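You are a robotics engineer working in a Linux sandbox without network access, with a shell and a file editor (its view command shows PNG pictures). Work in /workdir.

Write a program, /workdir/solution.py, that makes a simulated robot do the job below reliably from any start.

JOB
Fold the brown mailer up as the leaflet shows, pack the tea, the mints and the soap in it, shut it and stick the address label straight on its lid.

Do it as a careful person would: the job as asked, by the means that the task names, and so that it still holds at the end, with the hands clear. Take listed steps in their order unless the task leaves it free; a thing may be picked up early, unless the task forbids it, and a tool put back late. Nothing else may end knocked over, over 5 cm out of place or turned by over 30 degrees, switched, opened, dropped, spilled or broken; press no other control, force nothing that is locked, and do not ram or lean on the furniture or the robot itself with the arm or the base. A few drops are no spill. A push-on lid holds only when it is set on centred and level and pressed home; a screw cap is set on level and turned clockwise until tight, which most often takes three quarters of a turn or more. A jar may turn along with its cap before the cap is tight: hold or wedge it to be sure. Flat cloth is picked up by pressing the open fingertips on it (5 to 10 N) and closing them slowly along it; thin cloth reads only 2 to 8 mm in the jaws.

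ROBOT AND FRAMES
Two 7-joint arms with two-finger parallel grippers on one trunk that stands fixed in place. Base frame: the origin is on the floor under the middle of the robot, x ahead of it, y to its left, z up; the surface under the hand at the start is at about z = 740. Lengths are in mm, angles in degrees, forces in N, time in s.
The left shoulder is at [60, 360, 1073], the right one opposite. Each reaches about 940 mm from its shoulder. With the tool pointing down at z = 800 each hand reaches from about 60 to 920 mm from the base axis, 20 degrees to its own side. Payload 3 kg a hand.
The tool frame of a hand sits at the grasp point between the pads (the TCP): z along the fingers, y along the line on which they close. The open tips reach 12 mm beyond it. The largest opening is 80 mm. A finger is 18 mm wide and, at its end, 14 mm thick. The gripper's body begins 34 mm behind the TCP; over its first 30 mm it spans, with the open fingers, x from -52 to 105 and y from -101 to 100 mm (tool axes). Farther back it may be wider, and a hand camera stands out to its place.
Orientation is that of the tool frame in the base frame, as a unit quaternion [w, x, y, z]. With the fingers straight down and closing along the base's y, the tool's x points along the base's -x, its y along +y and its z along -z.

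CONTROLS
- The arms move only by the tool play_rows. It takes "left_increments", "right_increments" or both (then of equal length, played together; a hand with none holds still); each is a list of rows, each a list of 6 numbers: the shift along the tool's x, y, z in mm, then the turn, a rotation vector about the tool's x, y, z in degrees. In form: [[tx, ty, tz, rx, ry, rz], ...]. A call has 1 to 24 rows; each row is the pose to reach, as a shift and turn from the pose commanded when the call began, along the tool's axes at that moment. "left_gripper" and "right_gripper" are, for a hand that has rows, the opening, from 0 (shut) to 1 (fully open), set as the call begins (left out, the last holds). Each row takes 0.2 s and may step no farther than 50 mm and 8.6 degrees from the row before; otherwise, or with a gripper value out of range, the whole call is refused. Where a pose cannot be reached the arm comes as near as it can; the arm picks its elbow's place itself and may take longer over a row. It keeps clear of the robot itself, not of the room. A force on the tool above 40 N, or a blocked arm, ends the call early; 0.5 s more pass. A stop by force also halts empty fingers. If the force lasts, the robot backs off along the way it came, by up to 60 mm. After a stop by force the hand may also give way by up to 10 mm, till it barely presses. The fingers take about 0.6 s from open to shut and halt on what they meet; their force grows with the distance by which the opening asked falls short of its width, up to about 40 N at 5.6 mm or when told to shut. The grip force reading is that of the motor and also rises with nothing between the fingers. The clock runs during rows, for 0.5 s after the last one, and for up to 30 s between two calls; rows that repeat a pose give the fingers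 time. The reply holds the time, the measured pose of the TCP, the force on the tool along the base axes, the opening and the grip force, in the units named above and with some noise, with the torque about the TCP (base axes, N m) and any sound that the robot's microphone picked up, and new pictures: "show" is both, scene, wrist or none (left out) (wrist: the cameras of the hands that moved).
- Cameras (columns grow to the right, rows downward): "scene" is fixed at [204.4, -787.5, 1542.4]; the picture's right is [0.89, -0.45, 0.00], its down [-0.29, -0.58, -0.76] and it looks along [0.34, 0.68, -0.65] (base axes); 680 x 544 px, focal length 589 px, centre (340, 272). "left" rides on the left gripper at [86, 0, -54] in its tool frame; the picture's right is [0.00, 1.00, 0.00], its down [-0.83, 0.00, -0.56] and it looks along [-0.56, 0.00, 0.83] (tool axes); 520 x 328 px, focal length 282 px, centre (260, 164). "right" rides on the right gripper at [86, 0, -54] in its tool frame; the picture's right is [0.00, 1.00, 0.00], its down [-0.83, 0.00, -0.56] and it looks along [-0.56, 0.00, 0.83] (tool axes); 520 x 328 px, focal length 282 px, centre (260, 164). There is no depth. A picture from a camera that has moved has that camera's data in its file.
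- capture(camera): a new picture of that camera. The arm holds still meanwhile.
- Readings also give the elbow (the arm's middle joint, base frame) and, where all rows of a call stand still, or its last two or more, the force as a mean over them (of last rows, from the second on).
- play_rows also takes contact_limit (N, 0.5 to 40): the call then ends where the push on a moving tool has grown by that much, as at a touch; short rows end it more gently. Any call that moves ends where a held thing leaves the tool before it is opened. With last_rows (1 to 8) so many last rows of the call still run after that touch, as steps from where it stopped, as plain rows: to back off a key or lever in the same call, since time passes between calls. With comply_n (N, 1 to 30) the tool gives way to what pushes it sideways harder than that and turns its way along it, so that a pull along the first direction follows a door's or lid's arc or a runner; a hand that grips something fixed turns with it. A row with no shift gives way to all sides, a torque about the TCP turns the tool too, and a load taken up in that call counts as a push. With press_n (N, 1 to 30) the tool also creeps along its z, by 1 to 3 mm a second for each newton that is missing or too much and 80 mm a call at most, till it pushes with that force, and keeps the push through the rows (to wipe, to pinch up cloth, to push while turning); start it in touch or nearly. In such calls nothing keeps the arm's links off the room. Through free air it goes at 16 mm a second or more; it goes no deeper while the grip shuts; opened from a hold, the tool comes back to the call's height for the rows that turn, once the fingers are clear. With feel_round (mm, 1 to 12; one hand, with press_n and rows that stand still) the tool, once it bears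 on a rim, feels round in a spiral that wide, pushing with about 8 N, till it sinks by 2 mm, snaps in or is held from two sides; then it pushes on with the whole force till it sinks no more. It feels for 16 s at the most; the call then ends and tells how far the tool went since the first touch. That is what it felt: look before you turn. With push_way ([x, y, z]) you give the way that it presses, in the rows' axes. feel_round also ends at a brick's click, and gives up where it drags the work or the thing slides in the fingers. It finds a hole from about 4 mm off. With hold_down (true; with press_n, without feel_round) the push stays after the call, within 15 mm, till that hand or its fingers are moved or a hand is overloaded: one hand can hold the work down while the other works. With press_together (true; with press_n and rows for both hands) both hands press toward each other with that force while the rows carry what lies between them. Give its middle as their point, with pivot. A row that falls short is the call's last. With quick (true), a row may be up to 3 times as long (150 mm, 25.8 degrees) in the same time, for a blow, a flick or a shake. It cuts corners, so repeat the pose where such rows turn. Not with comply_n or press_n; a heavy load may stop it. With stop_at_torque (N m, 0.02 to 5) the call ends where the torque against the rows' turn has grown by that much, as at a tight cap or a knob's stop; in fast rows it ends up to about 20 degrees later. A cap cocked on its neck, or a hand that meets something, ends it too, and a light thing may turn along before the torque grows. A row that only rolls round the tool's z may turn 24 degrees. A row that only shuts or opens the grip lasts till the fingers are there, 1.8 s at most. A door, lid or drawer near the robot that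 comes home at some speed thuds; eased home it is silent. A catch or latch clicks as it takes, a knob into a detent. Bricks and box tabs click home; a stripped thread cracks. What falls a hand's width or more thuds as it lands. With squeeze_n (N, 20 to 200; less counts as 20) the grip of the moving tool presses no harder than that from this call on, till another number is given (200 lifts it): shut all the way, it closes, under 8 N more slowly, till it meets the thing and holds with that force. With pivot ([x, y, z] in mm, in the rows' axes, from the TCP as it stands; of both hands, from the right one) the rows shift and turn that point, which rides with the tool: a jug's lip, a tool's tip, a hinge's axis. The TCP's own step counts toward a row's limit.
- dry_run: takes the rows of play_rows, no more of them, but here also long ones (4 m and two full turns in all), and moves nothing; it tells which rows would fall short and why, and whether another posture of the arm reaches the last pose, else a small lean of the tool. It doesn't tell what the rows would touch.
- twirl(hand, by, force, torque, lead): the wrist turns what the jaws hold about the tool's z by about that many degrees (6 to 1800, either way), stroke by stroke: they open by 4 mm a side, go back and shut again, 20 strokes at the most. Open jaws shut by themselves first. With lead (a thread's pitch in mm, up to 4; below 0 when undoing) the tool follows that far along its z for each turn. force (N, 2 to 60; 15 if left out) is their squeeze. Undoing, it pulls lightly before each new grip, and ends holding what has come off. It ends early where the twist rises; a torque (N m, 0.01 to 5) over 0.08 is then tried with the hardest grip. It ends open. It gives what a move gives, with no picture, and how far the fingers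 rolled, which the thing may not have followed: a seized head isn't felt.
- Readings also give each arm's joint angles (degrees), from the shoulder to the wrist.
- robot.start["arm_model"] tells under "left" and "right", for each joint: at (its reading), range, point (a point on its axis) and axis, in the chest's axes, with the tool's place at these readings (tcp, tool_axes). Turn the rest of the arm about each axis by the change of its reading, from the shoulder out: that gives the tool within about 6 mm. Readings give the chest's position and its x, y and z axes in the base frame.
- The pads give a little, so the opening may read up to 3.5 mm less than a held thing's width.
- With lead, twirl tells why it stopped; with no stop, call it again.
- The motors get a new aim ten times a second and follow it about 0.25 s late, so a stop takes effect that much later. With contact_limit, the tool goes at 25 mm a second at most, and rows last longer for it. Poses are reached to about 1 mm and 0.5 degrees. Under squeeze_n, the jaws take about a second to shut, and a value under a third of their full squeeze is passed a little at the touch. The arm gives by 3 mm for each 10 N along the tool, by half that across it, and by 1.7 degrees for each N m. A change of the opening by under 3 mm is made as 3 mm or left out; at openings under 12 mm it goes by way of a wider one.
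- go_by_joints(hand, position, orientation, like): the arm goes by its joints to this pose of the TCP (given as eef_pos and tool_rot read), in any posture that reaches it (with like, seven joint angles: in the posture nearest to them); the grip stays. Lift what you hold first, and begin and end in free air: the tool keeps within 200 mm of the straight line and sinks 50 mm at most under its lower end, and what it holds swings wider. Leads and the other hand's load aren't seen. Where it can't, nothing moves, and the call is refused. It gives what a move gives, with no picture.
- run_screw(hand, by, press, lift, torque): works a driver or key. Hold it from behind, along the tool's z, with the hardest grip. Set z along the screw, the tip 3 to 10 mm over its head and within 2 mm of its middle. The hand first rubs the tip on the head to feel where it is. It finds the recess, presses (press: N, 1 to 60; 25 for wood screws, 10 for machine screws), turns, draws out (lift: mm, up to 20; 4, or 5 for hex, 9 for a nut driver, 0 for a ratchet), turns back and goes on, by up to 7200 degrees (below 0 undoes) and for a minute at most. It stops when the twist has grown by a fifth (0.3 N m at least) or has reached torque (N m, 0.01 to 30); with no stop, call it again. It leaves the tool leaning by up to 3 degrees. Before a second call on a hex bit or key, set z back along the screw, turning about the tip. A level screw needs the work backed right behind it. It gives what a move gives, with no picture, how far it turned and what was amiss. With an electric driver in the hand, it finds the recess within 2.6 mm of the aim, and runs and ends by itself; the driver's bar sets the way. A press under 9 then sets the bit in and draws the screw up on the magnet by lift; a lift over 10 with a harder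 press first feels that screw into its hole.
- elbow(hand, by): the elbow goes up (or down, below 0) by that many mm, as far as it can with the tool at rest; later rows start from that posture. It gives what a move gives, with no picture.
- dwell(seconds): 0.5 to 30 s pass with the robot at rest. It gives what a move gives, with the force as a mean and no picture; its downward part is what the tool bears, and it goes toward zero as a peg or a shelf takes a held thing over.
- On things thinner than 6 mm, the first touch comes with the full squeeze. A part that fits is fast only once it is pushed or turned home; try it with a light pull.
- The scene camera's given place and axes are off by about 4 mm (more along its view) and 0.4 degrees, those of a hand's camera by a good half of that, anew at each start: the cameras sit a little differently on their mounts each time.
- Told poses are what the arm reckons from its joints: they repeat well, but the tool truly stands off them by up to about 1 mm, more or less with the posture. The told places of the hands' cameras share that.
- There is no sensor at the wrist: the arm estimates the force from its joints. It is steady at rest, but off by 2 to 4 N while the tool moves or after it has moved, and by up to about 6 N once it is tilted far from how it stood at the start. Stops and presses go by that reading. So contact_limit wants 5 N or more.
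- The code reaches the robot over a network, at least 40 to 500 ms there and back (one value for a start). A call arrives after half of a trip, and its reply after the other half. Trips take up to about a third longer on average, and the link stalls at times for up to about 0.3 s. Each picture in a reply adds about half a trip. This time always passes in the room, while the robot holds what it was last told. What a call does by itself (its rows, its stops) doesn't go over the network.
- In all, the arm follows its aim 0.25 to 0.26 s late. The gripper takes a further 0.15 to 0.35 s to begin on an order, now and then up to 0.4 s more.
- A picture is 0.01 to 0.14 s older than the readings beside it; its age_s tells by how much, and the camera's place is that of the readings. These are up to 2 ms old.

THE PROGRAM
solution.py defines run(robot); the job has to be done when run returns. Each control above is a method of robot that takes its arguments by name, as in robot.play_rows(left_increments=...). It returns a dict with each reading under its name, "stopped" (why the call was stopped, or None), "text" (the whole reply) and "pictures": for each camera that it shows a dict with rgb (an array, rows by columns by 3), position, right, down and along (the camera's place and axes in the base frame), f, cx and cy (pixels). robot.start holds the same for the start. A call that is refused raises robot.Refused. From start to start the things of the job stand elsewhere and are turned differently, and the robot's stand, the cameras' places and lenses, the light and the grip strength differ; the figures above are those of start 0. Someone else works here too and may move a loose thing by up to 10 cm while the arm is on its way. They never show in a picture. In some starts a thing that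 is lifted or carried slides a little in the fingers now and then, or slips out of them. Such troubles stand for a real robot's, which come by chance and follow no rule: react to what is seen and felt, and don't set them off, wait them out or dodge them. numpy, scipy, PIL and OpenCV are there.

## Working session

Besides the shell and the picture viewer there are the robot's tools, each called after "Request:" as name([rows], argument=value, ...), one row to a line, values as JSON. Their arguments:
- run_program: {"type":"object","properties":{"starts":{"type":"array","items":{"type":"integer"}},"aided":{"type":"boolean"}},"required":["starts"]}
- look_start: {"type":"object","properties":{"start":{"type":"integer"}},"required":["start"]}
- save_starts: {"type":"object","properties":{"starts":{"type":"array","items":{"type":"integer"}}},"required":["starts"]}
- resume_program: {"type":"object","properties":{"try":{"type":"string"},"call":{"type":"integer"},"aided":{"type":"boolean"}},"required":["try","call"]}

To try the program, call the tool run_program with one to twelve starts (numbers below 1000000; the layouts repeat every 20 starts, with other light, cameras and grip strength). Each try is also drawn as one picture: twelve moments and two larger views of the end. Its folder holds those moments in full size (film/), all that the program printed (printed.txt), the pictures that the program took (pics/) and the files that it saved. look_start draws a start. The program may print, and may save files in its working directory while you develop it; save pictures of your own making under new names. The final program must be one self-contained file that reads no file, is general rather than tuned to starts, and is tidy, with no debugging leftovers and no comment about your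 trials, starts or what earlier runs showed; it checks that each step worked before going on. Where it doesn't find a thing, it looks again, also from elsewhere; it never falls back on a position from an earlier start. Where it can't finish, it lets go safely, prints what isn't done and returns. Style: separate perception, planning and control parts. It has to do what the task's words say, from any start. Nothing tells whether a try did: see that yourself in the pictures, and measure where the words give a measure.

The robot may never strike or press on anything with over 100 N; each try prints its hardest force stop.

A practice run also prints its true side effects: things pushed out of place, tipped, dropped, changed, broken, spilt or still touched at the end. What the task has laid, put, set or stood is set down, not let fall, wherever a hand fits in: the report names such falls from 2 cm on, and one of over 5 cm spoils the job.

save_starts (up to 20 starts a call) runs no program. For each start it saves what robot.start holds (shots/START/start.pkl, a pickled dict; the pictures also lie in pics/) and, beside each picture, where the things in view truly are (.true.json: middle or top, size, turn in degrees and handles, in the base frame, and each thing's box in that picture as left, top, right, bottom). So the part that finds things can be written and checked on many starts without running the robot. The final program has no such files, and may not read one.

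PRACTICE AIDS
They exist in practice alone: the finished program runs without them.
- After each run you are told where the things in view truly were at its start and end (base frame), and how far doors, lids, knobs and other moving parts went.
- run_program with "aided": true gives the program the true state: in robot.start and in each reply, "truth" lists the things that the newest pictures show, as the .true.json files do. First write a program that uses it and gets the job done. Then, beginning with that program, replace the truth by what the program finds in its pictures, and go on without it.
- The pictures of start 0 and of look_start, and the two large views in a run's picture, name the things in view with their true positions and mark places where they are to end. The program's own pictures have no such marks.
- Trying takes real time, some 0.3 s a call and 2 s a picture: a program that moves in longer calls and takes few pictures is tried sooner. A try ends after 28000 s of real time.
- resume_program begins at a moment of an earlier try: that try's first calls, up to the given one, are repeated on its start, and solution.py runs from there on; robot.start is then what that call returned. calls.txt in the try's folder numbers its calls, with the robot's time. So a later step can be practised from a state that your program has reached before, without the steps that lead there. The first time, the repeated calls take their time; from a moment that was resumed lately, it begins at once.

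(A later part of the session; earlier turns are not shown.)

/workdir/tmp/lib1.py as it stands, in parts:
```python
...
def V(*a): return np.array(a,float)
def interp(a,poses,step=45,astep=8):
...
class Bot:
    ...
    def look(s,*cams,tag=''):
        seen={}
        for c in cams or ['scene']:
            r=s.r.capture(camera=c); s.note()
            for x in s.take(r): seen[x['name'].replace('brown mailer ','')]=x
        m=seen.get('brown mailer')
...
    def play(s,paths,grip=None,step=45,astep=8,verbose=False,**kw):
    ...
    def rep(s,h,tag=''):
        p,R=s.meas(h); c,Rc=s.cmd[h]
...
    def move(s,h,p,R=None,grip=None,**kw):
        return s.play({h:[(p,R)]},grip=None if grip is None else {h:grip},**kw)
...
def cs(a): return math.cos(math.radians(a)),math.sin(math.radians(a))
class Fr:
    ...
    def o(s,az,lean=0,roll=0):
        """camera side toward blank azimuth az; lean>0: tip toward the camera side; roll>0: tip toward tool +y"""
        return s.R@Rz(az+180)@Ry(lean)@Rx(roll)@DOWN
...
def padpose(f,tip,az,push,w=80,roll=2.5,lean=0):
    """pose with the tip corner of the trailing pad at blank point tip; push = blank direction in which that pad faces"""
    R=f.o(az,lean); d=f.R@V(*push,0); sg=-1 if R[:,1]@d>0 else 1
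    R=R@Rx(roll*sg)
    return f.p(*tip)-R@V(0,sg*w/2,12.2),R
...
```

```bash
cd /workdir; ls; ls runs
```

```text
dev
log.txt
mk
pics
runs
shots
solution.py
start0
state.txt
tmp
002_start11
003_start2
004_start13
005_start13
006_start13
007_start13
008_start13
009_start13
010_start11
011_start11
012_start11
013_start13
014_start13
015_start9
016_start9
017_start9
018_start9
019_start9
020_start9
021_start9
022_start9
023_start9
024_start9
025_start9
```

```bash
cd /workdir; cat tmp/lib1.py; cat mk; tail -60 solution.py
```

```text
import numpy as np, math
from scipy.spatial.transform import Rotation as Rot
RESUME=None
def q2R(q): return Rot.from_quat([q[1],q[2],q[3],q[0]]).as_matrix()
def unit(v): v=np.asarray(v,float); return v/np.linalg.norm(v)
def Rz(d): return Rot.from_euler('z',d,degrees=True).as_matrix()
def Rx(d): return Rot.from_euler('x',d,degrees=True).as_matrix()
def Ry(d): return Rot.from_euler('y',d,degrees=True).as_matrix()
DOWN=np.array([[-1,0,0],[0,1,0],[0,0,-1.]])
def V(*a): return np.array(a,float)
def interp(a,poses,step=45,astep=8):
    out=[]; p0,R0=a
    for p,R in poses:
        p=np.asarray(p,float); R=R0 if R is None else R
        rv=Rot.from_matrix(R0.T@R).as_rotvec()
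        n=max(1,math.ceil(np.linalg.norm(p-p0)/step),math.ceil(np.degrees(np.linalg.norm(rv))/astep))
        out+=[(p0+(p-p0)*i/n,R0@Rot.from_rotvec(rv*i/n).as_matrix()) for i in range(1,n+1)]
        p0,R0=p,R
    return out
class Bot:
    def __init__(s,robot):
        s.r=robot; s.last=robot.start; s.cmd={}; s.T={}; s.n=RESUME[0] if RESUME else 0
        for h in('left','right'):
            if RESUME: s.cmd[h]=tuple(np.array(x) for x in RESUME[1][h])
            else: s.sync(h)
        s.take(robot.start)
    def note(s):
        s.n+=1
        with open('state.txt','a') as o: o.write(repr((s.n,{h:[x.round(6).tolist() for x in s.cmd[h]] for h in s.cmd}))+'\n')
    def call(s,name,**kw):
        s.last=getattr(s.r,name)(**kw)
        if name!='dwell': s.sync(kw['hand'])
        s.note(); return s.last
    def meas(s,h): return (np.array(s.last[h+'_eef_pos'],float),q2R(s.last[h+'_tool_rot']))
    def sync(s,h): s.cmd[h]=s.meas(h)
    def take(s,r):
        t=r.get('truth') or []
        t=t['things'] if isinstance(t,dict) else t
        for x in t: s.T[x['name'].replace('brown mailer ','')]=x
        return t
    def look(s,*cams,tag=''):
        seen={}
        for c in cams or ['scene']:
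            r=s.r.capture(camera=c); s.note()
            for x in s.take(r): seen[x['name'].replace('brown mailer ','')]=x
        m=seen.get('brown mailer')
        print('  LOOK',s.n,tag,(m['centre'],m['yaw'],m['tilt']) if m else '',{''.join(w[0] for w in k.split()) if k!='lid' else k:v['now'] for k,v in sorted(seen.items()) if 'now' in v and abs(v['now'])>0.5})
    def play(s,paths,grip=None,step=45,astep=8,verbose=False,**kw):
        P={h:interp(s.cmd[h],p,step,astep) for h,p in paths.items()}
        n=max(len(p) for p in P.values())
        for h in P: P[h]+=[P[h][-1]]*(n-len(P[h]))
        for i in range(0,n,24):
            a={}
            for h in P:
                p0,R0=s.cmd[h]
                a[h+'_increments']=[[float(v) for v in list(R0.T@(p-p0))+list(Rot.from_matrix(R0.T@R).as_rotvec(degrees=True))] for p,R in P[h][i:i+24]]
                if grip and h in grip and i==0: a[h+'_gripper']=grip[h]/80
            s.last=s.r.play_rows(**a,**kw)
            for h in P: s.cmd[h]=P[h][i:i+24][-1]
            s.note()
            extra=[l for l in s.last['text'].split('\n') if not l.startswith(('time','left_','right_','chest','left joints','right joints','stops so far'))]
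            if extra: print('   TXT',extra)
            if 'out of reach' in s.last['text'] or (s.last['stopped'] and 'contact_limit' not in kw):
                for h in P: s.rep(h)
                raise RuntimeError('short')
            if s.last['stopped']:
                for h in P: s.sync(h)
                break
        if verbose:
            for h in P: s.rep(h)
        return s.last
    def rep(s,h,tag=''):
        p,R=s.meas(h); c,Rc=s.cmd[h]
        print(f"  {tag} #{s.n} {h} p={p} err={np.round(p-c,1)} rerr={np.round(Rot.from_matrix(R@Rc.T).as_rotvec(degrees=True),1)} F={s.last[h+'_wrist_force']} w={s.last[h+'_grip_width']} g={s.last[h+'_grip_force']}")
    def move(s,h,p,R=None,grip=None,**kw):
        return s.play({h:[(p,R)]},grip=None if grip is None else {h:grip},**kw)
    def rel(s,h,d,**kw): return s.move(h,s.cmd[h][0]+d,**kw)
    def grip(s,h,w,n=3,**kw): return s.play({h:[s.cmd[h]]*n},grip={h:w},**kw)
def about(pose,c,Rm):
    p,R=pose; return (c+Rm@(p-c),Rm@R)
def cs(a): return math.cos(math.radians(a)),math.sin(math.radians(a))
class Fr:
    def __init__(s,b):
        m=b.T['brown mailer']; s.c=V(m['centre'][0],m['centre'][1],740); s.R=Rz(m['yaw'])
    def p(s,x,y,z): return s.c+s.R@V(x,y,z)
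    def o(s,az,lean=0,roll=0):
        """camera side toward blank azimuth az; lean>0: tip toward the camera side; roll>0: tip toward tool +y"""
        return s.R@Rz(az+180)@Ry(lean)@Rx(roll)@DOWN
def zs(b): return {''.join(w[0] for w in k.split()):v['centre'][2] for k,v in b.T.items() if 'now' in v and v['centre'][2]>742}
def padpose(f,tip,az,push,w=80,roll=2.5,lean=0):
    """pose with the tip corner of the trailing pad at blank point tip; push = blank direction in which that pad faces"""
    R=f.o(az,lean); d=f.R@V(*push,0); sg=-1 if R[:,1]@d>0 else 1
    R=R@Rx(roll*sg)
    return f.p(*tip)-R@V(0,sg*w/2,12.2),R
_log=open('log.txt','w')
def print(*a): _log.write(' '.join(str(x) for x in a)+'\n'); _log.flush()
def hold(b,f,h,x,y,R,depth=8,w=80):
    b.move(h,f.p(x,y,110),R,grip=w); b.move(h,f.p(x,y,30)); b.move(h,f.p(x,y,18))
    b.move(h,f.p(x,y,15.2-depth),step=1.2,verbose=True)
def ang(b,k): return b.T[k]['now']
#!/bin/bash
# usage: ./mk [RUN CALL] < body.py
cd /workdir; cat tmp/lib1.py > solution.py
if [ -n "$1" ]; then echo "RESUME=$(grep -h "^($2, " runs/$1*/state.txt)" >> solution.py; fi
cat >> solution.py
            for h in P:
                p0,R0=s.cmd[h]
                a[h+'_increments']=[[float(v) for v in list(R0.T@(p-p0))+list(Rot.from_matrix(R0.T@R).as_rotvec(degrees=True))] for p,R in P[h][i:i+24]]
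                if grip and h in grip and i==0: a[h+'_gripper']=grip[h]/80
            s.last=s.r.play_rows(**a,**kw)
            for h in P: s.cmd[h]=P[h][i:i+24][-1]
            s.note()
            extra=[l for l in s.last['text'].split('\n') if not l.startswith(('time','left_','right_','chest','left joints','right joints','stops so far'))]
            if extra: print('   TXT',extra)
            if 'out of reach' in s.last['text'] or (s.last['stopped'] and 'contact_limit' not in kw):
                for h in P: s.rep(h)
                raise RuntimeError('short')
            if s.last['stopped']:
                for h in P: s.sync(h)
                break
        if verbose:
            for h in P: s.rep(h)
        return s.last
    def rep(s,h,tag=''):
        p,R=s.meas(h); c,Rc=s.cmd[h]
        print(f"  {tag} #{s.n} {h} p={p} err={np.round(p-c,1)} rerr={np.round(Rot.from_matrix(R@Rc.T).as_rotvec(degrees=True),1)} F={s.last[h+'_wrist_force']} w={s.last[h+'_grip_width']} g={s.last[h+'_grip_force']}")
    def move(s,h,p,R=None,grip=None,**kw):
        return s.play({h:[(p,R)]},grip=None if grip is None else {h:grip},**kw)
    def rel(s,h,d,**kw): return s.move(h,s.cmd[h][0]+d,**kw)
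    def grip(s,h,w,n=3,**kw): return s.play({h:[s.cmd[h]]*n},grip={h:w},**kw)
def about(pose,c,Rm):
    p,R=pose; return (c+Rm@(p-c),Rm@R)
def cs(a): return math.cos(math.radians(a)),math.sin(math.radians(a))
class Fr:
    def __init__(s,b):
        m=b.T['brown mailer']; s.c=V(m['centre'][0],m['centre'][1],740); s.R=Rz(m['yaw'])
    def p(s,x,y,z): return s.c+s.R@V(x,y,z)
    def o(s,az,lean=0,roll=0):
        """camera side toward blank azimuth az; lean>0: tip toward the camera side; roll>0: tip toward tool +y"""
        return s.R@Rz(az+180)@Ry(lean)@Rx(roll)@DOWN
def zs(b): return {''.join(w[0] for w in k.split()):v['centre'][2] for k,v in b.T.items() if 'now' in v and v['centre'][2]>742}
def padpose(f,tip,az,push,w=80,roll=2.5,lean=0):
    """pose with the tip corner of the trailing pad at blank point tip; push = blank direction in which that pad faces"""
    R=f.o(az,lean); d=f.R@V(*push,0); sg=-1 if R[:,1]@d>0 else 1
    R=R@Rx(roll*sg)
    return f.p(*tip)-R@V(0,sg*w/2,12.2),R
_log=open('log.txt','w')
def print(*a): _log.write(' '.join(str(x) for x in a)+'\n'); _log.flush()
def hold(b,f,h,x,y,R,depth=8,w=80):
    b.move(h,f.p(x,y,110),R,grip=w); b.move(h,f.p(x,y,30)); b.move(h,f.p(x,y,18))
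    b.move(h,f.p(x,y,15.2-depth),step=1.2,verbose=True)
def ang(b,k): return b.T[k]['now']
def run(robot):
    b=Bot(robot); b.look(); f=Fr(b)
    def fe(a,r,ov=-0.6): c,s=cs(a); return padpose(f,(-25,61.5-r*c-1.5*s,r*s+1.5-1.5*c-ov),180,(0,1),roll=2.5+a)
    p,R=fe(0,195); RH=f.o(-90,35)
    b.play({'right':[(f.p(-10,90,120),RH)],'left':[(p+V(0,0,130),R)]},grip={'right':80,'left':80})
    hold(b,f,'right',-10,90,RH,depth=5)
    b.move('left',p+V(0,0,20)); b.move('left',p+V(0,0,4))
    b.move('left',fe(0,191)[0]-V(0,0,0.7),step=1,verbose=True)
    b.move('left',fe(0,183.5)[0]-V(0,0,0.7),step=1,verbose=True)
    r=lambda a:np.interp(a,[0,20],[183.5,183])
    b.play({'left':[fe(a,r(a)) for a in (0,.5,1,2,3,4,5.5,7,8.5,10)]},verbose=True); b.rep('right'); b.look(tag='10')
    b.play({'left':[fe(a,r(a)) for a in np.arange(12,25,2)]},verbose=True); b.rep('right'); b.look(tag='24')
    b.play({'left':[fe(a,np.interp(a,[6,12,24],[196,184,183])) for a in np.arange(22,5,-2)]},verbose=True); b.look(tag='free')
```

View /workdir/start0/pics/000_scene.png

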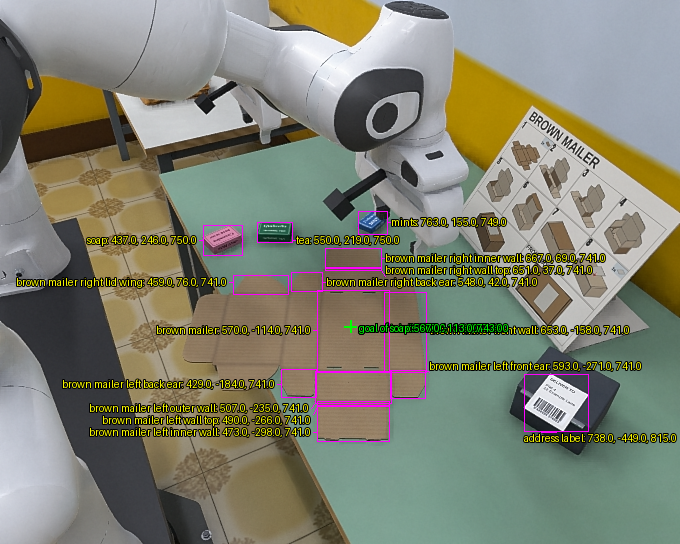

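```bash
cd /workdir; cat runs/025*/log.txt; ls runs/025*; cat dev/geo.py; cat dev/fake.py; ls tmp
```

```text
  LOOK 1  ([424.0, -83.0, 741.0], -100.0, 0) {}
   #6 right p=[514.  -88.9 757.9] err=[-0.4 -0.1  7.7] rerr=[-0.   0.1 -0.1] F=[-8.4, -5.5, 19.0] w=80.0 g=0.0
   #9 left p=[339.2 -42.4 754.6] err=[-0.4  0.3  0.8] rerr=[0.1 0.1 0. ] F=[0.9, -0.3, 2.7] w=80.0 g=0.0
   #10 left p=[343.9 -43.5 753.9] err=[-3.1  0.5  0.1] rerr=[ 0.3  0.5 -0.1] F=[-7.6, 1.2, 4.5] w=80.0 g=0.5
   #11 left p=[345.1 -43.8 792.4] err=[-1.7  0.2 -0.6] rerr=[ 0.1  0.2 -0.3] F=[-2.5, 0.3, 0.8] w=80.0 g=0.3
   #11 right p=[516.8 -88.4 757.9] err=[2.4 0.4 7.7] rerr=[-0.1 -0.3 -0.1] F=[-0.5, -3.3, 15.2] w=80.0 g=0.1
  LOOK 12 10 ([428.0, -83.0, 751.0], -100.0, 8) {'bw': 8.4, 'fw': 3.1, 'low': 0.9, 'row': 0.9}
   #13 left p=[353.4 -44.5 844.4] err=[-0.2  0.7  0.5] rerr=[-0.2 -0.3 -0.1] F=[1.6, -2.3, -1.5] w=80.0 g=0.0
   #13 right p=[517.  -88.4 757.8] err=[2.6 0.4 7.6] rerr=[-0.1 -0.3 -0.1] F=[-0.8, -2.9, 16.3] w=80.0 g=0.2
  LOOK 14 24 ([427.0, -82.0, 742.0], -100.0, 0) {}
   #15 left p=[334.3 -42.  779.5] err=[ 0.3 -0.3  0.4] rerr=[ 0.2 -0.1  0. ] F=[0.7, -1.8, 0.5] w=80.0 g=0.0
  LOOK 16 free ([427.0, -82.0, 742.0], -100.0, 0) {}
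calls.txt
film
film.png
log.txt
pics
printed.txt
solution.py
state.txt
import numpy as np, math, cv2
from scipy.spatial import ConvexHull
from scipy.spatial.transform import Rotation as Rot
from kin import *
def _R(ax,d): return Rot.from_rotvec(np.array(ax,float)*d,degrees=True).as_matrix()
def boxv(x,y,z): return np.array([[a,b,c] for a in x for b in y for c in z],float)
class Convex:
    def __init__(s,name,v,sp=6):
        s.name=name; s.v=np.array(v,float); H=ConvexHull(s.v); s.eq=np.unique(H.equations.round(5),axis=0); s.tri=H.simplices; s.n=H.equations[:,:3]
        pts=[]
        for t in s.tri:
            a,b,c=s.v[t]; n=max(1,int(np.ceil(max(np.linalg.norm(b-a),np.linalg.norm(c-a),np.linalg.norm(c-b))/sp)))
            pts+=[a+(b-a)*i/n+(c-a)*j/n for i in range(n+1) for j in range(n+1-i)]
        pts=np.array(pts); _,i=np.unique((pts/(sp*0.6)).round(),axis=0,return_index=True); s.pts=np.vstack([s.v,pts[i]])
    def sdf(s,P): return (P@s.eq[:,:3].T+s.eq[:,3]).max(1)
cyl=lambda r,z0,z1,n=12:[[r*math.cos(2*math.pi*i/n),r*math.sin(2*math.pi*i/n),z] for i in range(n) for z in(z0,z1)]
BODY=[Convex('body',np.vstack([boxv((-17,17),(-92,92),(-34,)),boxv((-21,21),(-102,102),(-44,)),boxv((-24,24),(-100,100),(-100,)),boxv((-32,32),(-30,30),(-100,))]),8),
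      Convex('lamp',boxv((-52,-20),(-18,18),(-44,-82))),
      Convex('cam',boxv((-12,12),(-13,13),(-12,12))@_R((0,1,0),-34).T+(90,0,-63)),
      Convex('bracket',np.vstack([boxv((25,),(-5,5),(-98,-88)),boxv((82,),(-5,5),(-77,-67))])),
      Convex('link7',cyl(46,-100,-165),12),
      Convex('cable',boxv((-8,8),(-104,104),(-100,-122)),10)]
def _fing(sg): return [Convex('tip',boxv((-8.8,8.8),(0,sg*14.2),(-5,12.2)),2.5),
     Convex('shank',np.vstack([boxv((-8.8,8.8),(sg*8,sg*14.5),(-5,)),boxv((-10.5,10.5),(sg*12,sg*26),(-22,-34))]),4)]
FING={1:_fing(1),-1:_fing(-1)}
def hand(p,R,w):
    out=[(c,np.array(p,float),R) for c in BODY]
    for sg in(1,-1): out+=[(c,p+R@[0,sg*w/2,0],R) for c in FING[sg]]
    return out
def capsules(h,r):
    F=frames('right',r); mir=np.array([1,1 if h=='right' else -1,1]); P=lambda i,*v:(F[i-1]@[*v,1])[:3]*mir
    return [('l1',P(1,0,0,-333),P(1,0,0,-50),62),('l2',P(2,0,0,-60),P(2,0,0,60),62),('l3',P(3,0,0,-220),P(3,0,0,-70),62),('l4',P(4,0,0,-60),P(4,0,0,60),62),
      ('l5a',P(5,0,0,-310),P(5,0,0,-210),60),('l5b',P(5,0,80,-200),P(5,0,85,-40),30),('l5c',P(5,0,75,0),P(5,0,76,0),52),('l6',P(6,0,0,-70),P(6,0,0,10),52),('l7',P(7,0,0,-45),P(7,0,0,60),46),('l7b',P(7,35,35,82),P(7,45,45,82),26)]
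def segd(a,b,c,d):
    t=np.linspace(0,1,12)[:,None]; return ptseg(a+(b-a)*t,c,d).min()
def ptseg(P,c,d):
    u=d-c; t=np.clip((P-c)@u/max(u@u,1e-9),0,1); return np.linalg.norm(P-c-t[:,None]*u,axis=1)
def world(part): c,p,R=part; return c.pts@R.T+p
def gap(A,B):
    best=(1e9,'','')
    for a in A:
        Pa=None
        for b in B:
            ca=a[0].v.mean(0); cb=b[0].v.mean(0)
            lb=np.linalg.norm(a[2]@ca+a[1]-b[2]@cb-b[1])-np.linalg.norm(a[0].v-ca,axis=1).max()-np.linalg.norm(b[0].v-cb,axis=1).max()
            if lb>best[0]: continue
            if Pa is None: Pa=world(a)
            d=min(b[0].sdf((Pa-b[1])@b[2]).min(),a[0].sdf((world(b)-a[1])@a[2]).min())
            if d<best[0]: best=(d,a[0].name,b[0].name)
    return (round(float(best[0]),1),)+best[1:]
def armgap(rl,rr,wl=80,wr=80):
    CL,CR=capsules('left',rl),capsules('right',rr); FL,FR=frames('left',rl)[7],frames('right',rr)[7]
    HL,HR=hand(FL[:3,3],FL[:3,:3],wl),hand(FR[:3,3],FR[:3,:3],wr)
    o=[gap(HL,HR)]
    o+=[(segd(a[1],a[2],b[1],b[2])-a[3]-b[3],a[0],b[0]) for a in CL[2:] for b in CR[2:]]
    for H,C,f in((HL,CR,1),(HR,CL,-1)):
        for x in H:
            P=world(x)
            o+=[(ptseg(P,c[1],c[2]).min()-c[3],)+(x[0].name,c[0])[::f] for c in C[4:]]
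    m=min(o); return (round(float(m[0]),1),)+m[1:]
def lowest(H,skip=('tip',)): return min((round(float((c.v@R.T+p)[:,2].min()-740),1),c.name) for c,p,R in H if c.name not in skip)
# ---- blank
def prism(name,poly): return Convex(name,[[x,y,z] for x,y in poly for z in(-1.5,1.5)],4)
def rectp(x0,x1,y0,y1): return [(x0,y0),(x1,y0),(x1,y1),(x0,y1)]
PAN={'base':(None,None,None,rectp(-103,103,-61.5,61.5)),
 'fw':('base',(0,-61.5),(-1,0),rectp(-101,101,-126.7,-61.5)),'bw':('base',(0,61.5),(1,0),rectp(-101,101,61.5,126.6)),
 'lid':('bw',(0,126.6),(1,0),rectp(-93,93,126.6,246)),'tf':('lid',(0,246.1),(1,0),[(-87.3,246),(87.3,246),(87.3,285),(82,298),(68,304),(-68,304),(-82,298),(-87.3,285)])}
for k,sg in(('r',1),('l',-1)):
    m=lambda P,sy=1:[(sg*x,sy*y) for x,y in P]; ax=(0,-sg)
    ear=[(101,65),(154,65),(157.5,68.5),(157.5,109),(133,123),(101,125)]
    PAN[k+'fe']=('fw',(sg*99.9,0),ax,m(ear,-1)); PAN[k+'be']=('bw',(sg*99.9,0),ax,m(ear))
    PAN[k+'ow']=('base',(sg*103.2,0),ax,m(rectp(103.2,168.3,-63,63))); PAN[k+'wt']=(k+'ow',(sg*168.3,0),ax,m(rectp(168.3,175,-59.3,59.3)))
    PAN[k+'iw']=(k+'wt',(sg*175,0),ax,m([(175,-59),(238.3,-56.3),(238.3,56.3),(175,59)]))
    PAN[k+'lw']=('lid',(sg*92,0),ax,m([(93,129.5),(100,129.5),(112,135),(125,146),(137,161),(148,179),(148,220),(93,239)]))
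PC={k:prism(k,v[3]) for k,v in PAN.items()}
def blank(c,yaw,ang,skip=()):
    T={'base':(np.array([c[0],c[1],741.5]),_R((0,0,1),yaw))}
    for k,(par,piv,ax,_) in PAN.items():
        if par is None: continue
        p,R=T[par]; Q=_R((*ax,0),ang.get(k,0)); v=np.array([*piv,0.]); T[k]=(p+R@(v-Q@v),R@Q)
    return [(PC[k],*T[k]) for k in PAN if k not in skip]
def render(groups,caps=(),views=((200,25),),centre=(450,0,790),scale=1.5,size=(640,480)):
    ims=[]
    for az,el in views:
        d=-np.array([math.cos(math.radians(el))*math.cos(math.radians(az)),math.cos(math.radians(el))*math.sin(math.radians(az)),math.sin(math.radians(el))])
        rt=np.array([-math.sin(math.radians(az)),math.cos(math.radians(az)),0]); dn=np.cross(d,rt); M=np.array([rt,dn,d])
        im=np.full((size[1],size[0],3),235,np.uint8); zb=np.full(size[::-1],1e9)
        def tri(v,col):
            q=(v-centre)@M.T; u=q[:,:2]*scale+np.array(size)/2
            x0,y0=np.maximum(np.floor(u.min(0)).astype(int),0); x1,y1=np.minimum(np.ceil(u.max(0)).astype(int)+1,size)
            if x0>=x1 or y0>=y1: return
            A=np.column_stack([u,np.ones(3)])
            if abs(np.linalg.det(A))<1e-6: return
            X,Y=np.meshgrid(np.arange(x0,x1),np.arange(y0,y1)); B=np.stack([X,Y,X*0+1],-1)@np.linalg.inv(A)
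            z=B@q[:,2]; m=(B.min(-1)>=-1e-6)&(z<zb[y0:y1,x0:x1]); zb[y0:y1,x0:x1][m]=z[m]; im[y0:y1,x0:x1][m]=col
        L=-d+0.5*rt-0.8*dn; L/=np.linalg.norm(L)
        for parts,col in groups:
            for c,p,R in parts:
                for t,n in zip(c.tri,c.n):
                    if (R@n)@d<0: tri(c.v[t]@R.T+p,np.array(col)*(0.6+0.4*((R@n)@L)))
        for (nm,a,b,r),col in caps:
            sp=np.array([[math.cos(e)*math.cos(t),math.cos(e)*math.sin(t),math.sin(e)] for e in np.linspace(-1.3,1.3,5) for t in np.linspace(0,6.28,9)[:-1]])*r
            v=np.vstack([a+sp,b+sp]); H=ConvexHull(v)
            for t,n in zip(H.simplices,H.equations[:,:3]):
                if n@d<0: tri(v[t],np.array(col)*(0.6+0.4*(n@L)))
        e=(np.abs(np.diff(zb,axis=0,prepend=zb[:1]))>6)|(np.abs(np.diff(zb,axis=1,prepend=zb[:,:1]))>6); im[e]=im[e]//3
        ims.append(im)
    return np.hstack(ims)
"""Kinematic stand-in for the robot: checks reach and clearances of a program offline."""
import sys,pickle; sys.path+=['/workdir/dev','/workdir/tmp']
from geo import *
def R2q(R): x,y,z,w=Rot.from_matrix(R).as_quat(); return [w,x,y,z]
class Fake:
    Refused=Exception
    def __init__(s,start=None,joints=None,quiet=False):
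        st=pickle.load(open(f'/workdir/shots/{start}/start.pkl','rb'))
        s.j={h:np.array(joints[h] if joints else st[h+'_joint angles']) for h in('left','right')}; s.w={'left':80,'right':80}; s.n=0; s.hist=[]; s.bad=[]; s.quiet=quiet
        s.start=s.reply()
        from truth import truth
        s.start['truth']=list(truth(start).values())
    def reply(s):
        r={'stopped':None,'text':'','time':0,'pictures':{}}
        for h in s.j:
            F=frames(h,s.j[h])[7]; r.update({h+'_eef_pos':F[:3,3].round(1).tolist(),h+'_tool_rot':R2q(F[:3,:3]),h+'_wrist_force':[0,0,0],h+'_torque':[0,0,0],h+'_grip_width':s.w[h],h+'_grip_force':0,h+'_joint angles':s.j[h].round(1).tolist()})
        return r
    def go_by_joints(s,hand,position,orientation,like=None):
        s.n+=1; w,x,y,z=orientation; s.j[hand],ep,ea=ik(hand,s.j[hand] if like is None else like,np.array(position),Rot.from_quat([x,y,z,w]).as_matrix(),it=200); return s.reply()
    def capture(s,camera): s.n+=1; return {'truth':[],'pictures':{}}
    def dwell(s,seconds): s.n+=1; return s.reply()
    def play_rows(s,**a):
        s.n+=1; H=[h for h in s.j if h+'_increments' in a]; F0={h:frames(h,s.j[h])[7] for h in H}; worst=(1e9,); low=(1e9,); short=0
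        for h in H:
            if h+'_gripper' in a: s.w[h]=a[h+'_gripper']*80
        N=len(a[H[0]+'_increments'])
        for i in range(N):
            for h in H:
                row=np.array(a[h+'_increments'][i]); p=F0[h][:3,3]+F0[h][:3,:3]@row[:3]; R=F0[h][:3,:3]@Rot.from_rotvec(row[3:],degrees=True).as_matrix()
                s.j[h],ep,ea=ik(h,s.j[h],p,R); short=max(short,ep,ea); low=min(low,lowest(hand(p,R,s.w[h]))+(h,))
            if i%3==2 or i==N-1: worst=min(worst,armgap(s.j['left'],s.j['right'],s.w['left'],s.w['right']))
        s.hist.append(({h:s.j[h].copy() for h in s.j},dict(s.w)))
        marg={h:np.minimum(s.j[h]-LO,HI-s.j[h]) for h in H}
        if worst[0]<25 or low[0]<4 or short>0.5 or min(m.min() for m in marg.values())<4:
            s.bad.append((min(worst[0],low[0]*4,-short*10 if short>0.5 else 99,min(m.min() for m in marg.values())*4),f'[call {s.n}] gap {worst} low {low} short {short:.1f} '+str({h[0]:s.j[h].round().astype(int).tolist() for h in H})))
        return s.reply()
    def show(s,k,c,yaw,ang,out='/workdir/tmp/a.png',**kw):
        j,w=s.hist[k]; G=[(blank(c,yaw,ang),(200,150,90))]; C=[]
        for h,col in(('left',(120,160,255)),('right',(255,130,130))):
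            F=frames(h,j[h])[7]; G.append((hand(F[:3,3],F[:3,:3],w[h]),col)); C+=[(x,col) for x in capsules(h,j[h])[4:]]
        cv2.imwrite(out,render(G,C,centre=(c[0],c[1],830),**kw)[...,::-1])
if __name__=='__main__':
    import importlib.util,io,contextlib
    sp=importlib.util.spec_from_file_location('sol','/workdir/solution.py'); m=importlib.util.module_from_spec(sp); sp.loader.exec_module(m)
    f=Fake(int(sys.argv[1]))
    with contextlib.redirect_stdout(io.StringIO()): m.run(f)
    print('calls',f.n,'flagged',len(f.bad)); [print(t) for _,t in sorted(f.bad)[:4]]
    if len(sys.argv)>2: exec(sys.argv[2])
a.png
b.png
lay.py
lib0.py
lib1.py
mont.py
rect.py
sc0.png
sc12.png
sc18.png
sc6.png
t2.py
t3.py
truth.py
```

```bash
cd /workdir; ./mk <<'E'
def run(robot):
    b=Bot(robot); b.look(); f=Fr(b)
    def fe(a,r,roll,ov=-0.6): c,s=cs(a); return padpose(f,(-25,61.5-r*c-1.5*s,r*s+1.5-1.5*c-ov),180,(0,1),roll=roll)
    p,R=fe(0,195,2.5); RH=f.o(-90,35)
    b.play({'right':[(f.p(-15,90,120),RH)],'left':[(p+V(0,0,130),R)]},grip={'right':80,'left':80})
    b.move('right',f.p(-15,90,30)); b.move('right',f.p(-15,90,19))
    b.move('right',f.p(-15,86,10),step=1.2,verbose=True)
    b.move('left',p+V(0,0,20)); b.move('left',p+V(0,0,4))
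    b.move('left',fe(0,191,2.5)[0]-V(0,0,0.7),step=1,verbose=True)
    b.move('left',fe(0,180.5,2.5)[0]-V(0,0,0.7),step=1,verbose=True); b.rep('right')
    r=lambda a:np.interp(a,[0,20],[180.5,180.5])
    ro=lambda a:min(2.5+a,25)
    b.play({'left':[fe(a,r(a),ro(a)) for a in (0,.5,1,2,3,4,5.5,7,8.5,10)]},verbose=True); b.rep('right'); b.look(tag='10')
    b.play({'left':[fe(a,r(a),ro(a)) for a in np.arange(12,25,2)]},verbose=True); b.rep('right'); b.look(tag='24')
    b.play({'left':[fe(a,r(a),ro(a)) for a in np.arange(26,41,2)]},verbose=True); b.rep('right'); b.look(tag='40')
    b.play({'left':[fe(a,np.interp(a,[14,22,40],[196,184,180.5]),ro(a)) for a in np.arange(38,13,-2)]},verbose=True); b.look(tag='free')
E
python dev/fake.py 9
```

```text
calls 17 flagged 3
[call 9] gap (15.8, 'cable', 'cam') low (16.5, 'shank', 'left') short 0.0 {'l': [41, 30, 10, 135, -26, 15, -25]}
[call 10] gap (17.5, 'cable', 'cam') low (17.2, 'shank', 'left') short 0.0 {'l': [56, 23, -4, 139, -39, 11, -10]}
[call 2] gap (22.4, 'body', 'cam') low (119.0, 'shank', 'right') short 0.0 {'l': [35, 8, 20, 141, -9, 30, -37], 'r': [14, 31, 11, 107, 14, 72, 28]}
```

Request:
run_program(starts=[9], aided=true)

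```text
start 9: the program ran to its end; ended at 25 s after 17 calls; force stops 0; side effects: wo box back is still touched; picture: runs/026_start9/film.png
truly, at the start (base frame, mm): brown mailer middle [424.0, -83.0, 741.0], turned -100.0 degrees; tea middle [649.0, 225.0, 750.0], turned 138.0 degrees; brown mailer inside top [428.0, -83.0, 743.0], turned -100.0 degrees; mints middle [349.0, 289.0, 749.0], turned -126.0 degrees; soap middle [568.0, 356.0, 750.0], turned -34.0 degrees; address label middle [539.0, -387.0, 815.0], turned -125.0 degrees; brown mailer left inner wall middle [460.0, 121.0, 741.0], turned to 0.0 degrees (shut 90.0, open 0.0); brown mailer left wall top middle [453.0, 87.0, 741.0], turned to 0.0 degrees (shut 90.0, open 0.0); brown mailer left outer wall middle [447.0, 51.0, 741.0], turned to 0.0 degrees (shut 90.0, open 0.0); brown mailer left back ear middle [537.0, 27.0, 741.0], turned to 0.0 degrees (shut 90.0, open 0.0); brown mailer right lid wing middle [588.0, -229.0, 741.0], turned to 0.0 degrees (shut 90.0, open 0.0); brown mailer left front ear middle [354.0, 59.0, 741.0], turned to -0.0 degrees (shut 90.0, open 0.0); brown mailer lid middle [607.0, -115.0, 741.0], turned to -0.0 degrees (shut 90.0, open 0.0); brown mailer tuck flap middle [695.0, -130.0, 741.0], turned to -0.0 degrees (shut 90.0, open 0.0); label feeder middle [573.0, -411.0, 777.0], turned -125.0 degrees; brown mailer right back ear middle [493.0, -224.0, 741.0], turned to 0.0 degrees (shut 90.0, open 0.0)
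truly, at the end (base frame, mm): brown mailer middle [427.0, -83.0, 751.0], turned -100.0 degrees; tea middle [649.0, 225.0, 750.0], turned 138.0 degrees; brown mailer inside top [431.0, -84.0, 752.0], turned -100.0 degrees; mints middle [349.0, 289.0, 749.0], turned -126.0 degrees; soap middle [568.0, 356.0, 750.0], turned -34.0 degrees; address label middle [539.0, -387.0, 815.0], turned -125.0 degrees; brown mailer back wall middle [519.0, -99.0, 741.0], turned to 8.6 degrees (shut 90.0, open 0.0); brown mailer front wall middle [336.0, -67.0, 765.0], turned to 1.0 degrees (shut 90.0, open 0.0); brown mailer lid middle [610.0, -115.0, 742.0], turned to 0.3 degrees (shut 90.0, open 0.0); brown mailer left front ear middle [359.0, 58.0, 765.0], turned to 0.0 degrees (shut 90.0, open 0.0); brown mailer left back ear middle [540.0, 27.0, 742.0], turned to 0.0 degrees (shut 90.0, open 0.0); brown mailer left lid wing middle [631.0, -1.0, 742.0], turned to 0.0 degrees (shut 90.0, open 0.0); brown mailer right back ear middle [496.0, -224.0, 741.0], turned to 0.0 degrees (shut 90.0, open 0.0); brown mailer left outer wall middle [451.0, 51.0, 752.0], turned to 1.8 degrees (shut 90.0, open 0.0); brown mailer right front ear middle [315.0, -193.0, 765.0], turned to 0.0 degrees (shut 90.0, open 0.0); brown mailer right lid wing middle [591.0, -230.0, 742.0], turned to 0.1 degrees (shut 90.0, open 0.0)
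truly, parts that move: brown mailer left inner wall turns from 90 (shut) to 0 (open) degrees: 0 at the start, 0 to 0 on the way, 0 at the end; brown mailer left wall top turns from 90 (shut) to 0 (open) degrees: 0 at the start, 0 to 0 on the way, 0 at the end; brown mailer left outer wall turns from 90 (shut) to 0 (open) degrees: 0 at the start, 0 to 2 on the way, 1.8 at the end; brown mailer left back ear turns from 90 (shut) to 0 (open) degrees: 0 at the start, 0 to 0 on the way, 0 at the end; brown mailer right lid wing turns from 90 (shut) to 0 (open) degrees: 0 at the start, 0 to 0.1 on the way, 0.1 at the end; brown mailer left front ear turns from 90 (shut) to 0 (open) degrees: -0 at the start, -0 to -0 on the way, 0 at the end; brown mailer lid turns from 90 (shut) to 0 (open) degrees: -0 at the start, -0 to 0.3 on the way, 0.3 at the end; brown mailer tuck flap turns from 90 (shut) to 0 (open) degrees: -0 at the start, -0 to -0 on the way, -0 at the end
```

```bash
cd /workdir; cat runs/026*/log.txt
```

```text
  LOOK 1  ([424.0, -83.0, 741.0], -100.0, 0) {}
   #5 right p=[514.2 -83.8 757.8] err=[ 2.9 -0.6  7.8] rerr=[-0.2 -0.3 -0.1] F=[-0.7, -4.8, 18.8] w=79.8 g=0.1
   #8 left p=[338.8 -42.5 754.3] err=[-0.8  0.2  0.5] rerr=[0.1 0.1 0.1] F=[-0.1, 0.7, 2.7] w=80.0 g=0.1
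   #9 left p=[345.1 -43.5 754. ] err=[-4.9  1.1  0.2] rerr=[0.3 0.7 0. ] F=[-13.2, 2.0, 2.9] w=80.1 g=0.1
   #9 right p=[516.4 -83.8 758. ] err=[ 5.1 -0.6  8. ] rerr=[-0.1 -0.4 -0.1] F=[4.2, -3.9, 16.8] w=80.0 g=0.1
   #10 left p=[345.3 -43.8 791.5] err=[-4.2  0.7 -1. ] rerr=[ 0.   0.6 -0.2] F=[-9.6, 3.4, 1.2] w=80.0 g=0.6
   #10 right p=[517.1 -83.9 757.8] err=[ 5.8 -0.7  7.8] rerr=[-0.1 -0.5 -0.1] F=[5.8, -3.3, 16.1] w=80.0 g=0.1
  LOOK 11 10 ([427.0, -83.0, 750.0], -100.0, 8) {'bw': 8.0, 'fw': 4.0, 'low': 1.2, 'row': 1.1}
   #12 left p=[352.8 -45.5 841.7] err=[-3.7  0.2 -0.4] rerr=[ 0.2  0.7 -0.4] F=[-8.5, 0.4, 0.1] w=80.0 g=0.1
   #12 right p=[517.4 -84.  757.9] err=[ 6.1 -0.8  7.9] rerr=[-0.1 -0.7 -0.1] F=[6.2, -3.4, 16.4] w=80.0 g=0.1
  LOOK 13 24 ([431.0, -83.0, 763.0], -100.0, 20) {'bw': 19.7, 'fw': 9.1, 'low': 1.3, 'row': 1.3}
   #14 left p=[379.  -50.  886.1] err=[-3.4  0.3  1.2] rerr=[ 0.2  0.7 -0.5] F=[-8.6, 0.9, 4.5] w=80.0 g=0.0
   #14 right p=[517.6 -84.1 758. ] err=[ 6.3 -0.9  8. ] rerr=[-0.1 -0.7  0. ] F=[6.5, -3.6, 16.2] w=80.0 g=0.2
  LOOK 15 40 ([438.0, -85.0, 778.0], -100.0, 36) {'bw': 35.3, 'fw': 9.1, 'low': 2.0, 'row': 1.9}
   #16 left p=[335.7 -42.3 811.2] err=[ 0.1 -0.3  0.1] rerr=[-0.3 -0.  -0. ] F=[0.9, -1.7, 0.0] w=80.0 g=0.0
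  LOOK 17 free ([427.0, -83.0, 751.0], -100.0, 9) {'bw': 8.6, 'fw': 1.0, 'low': 1.8}
```

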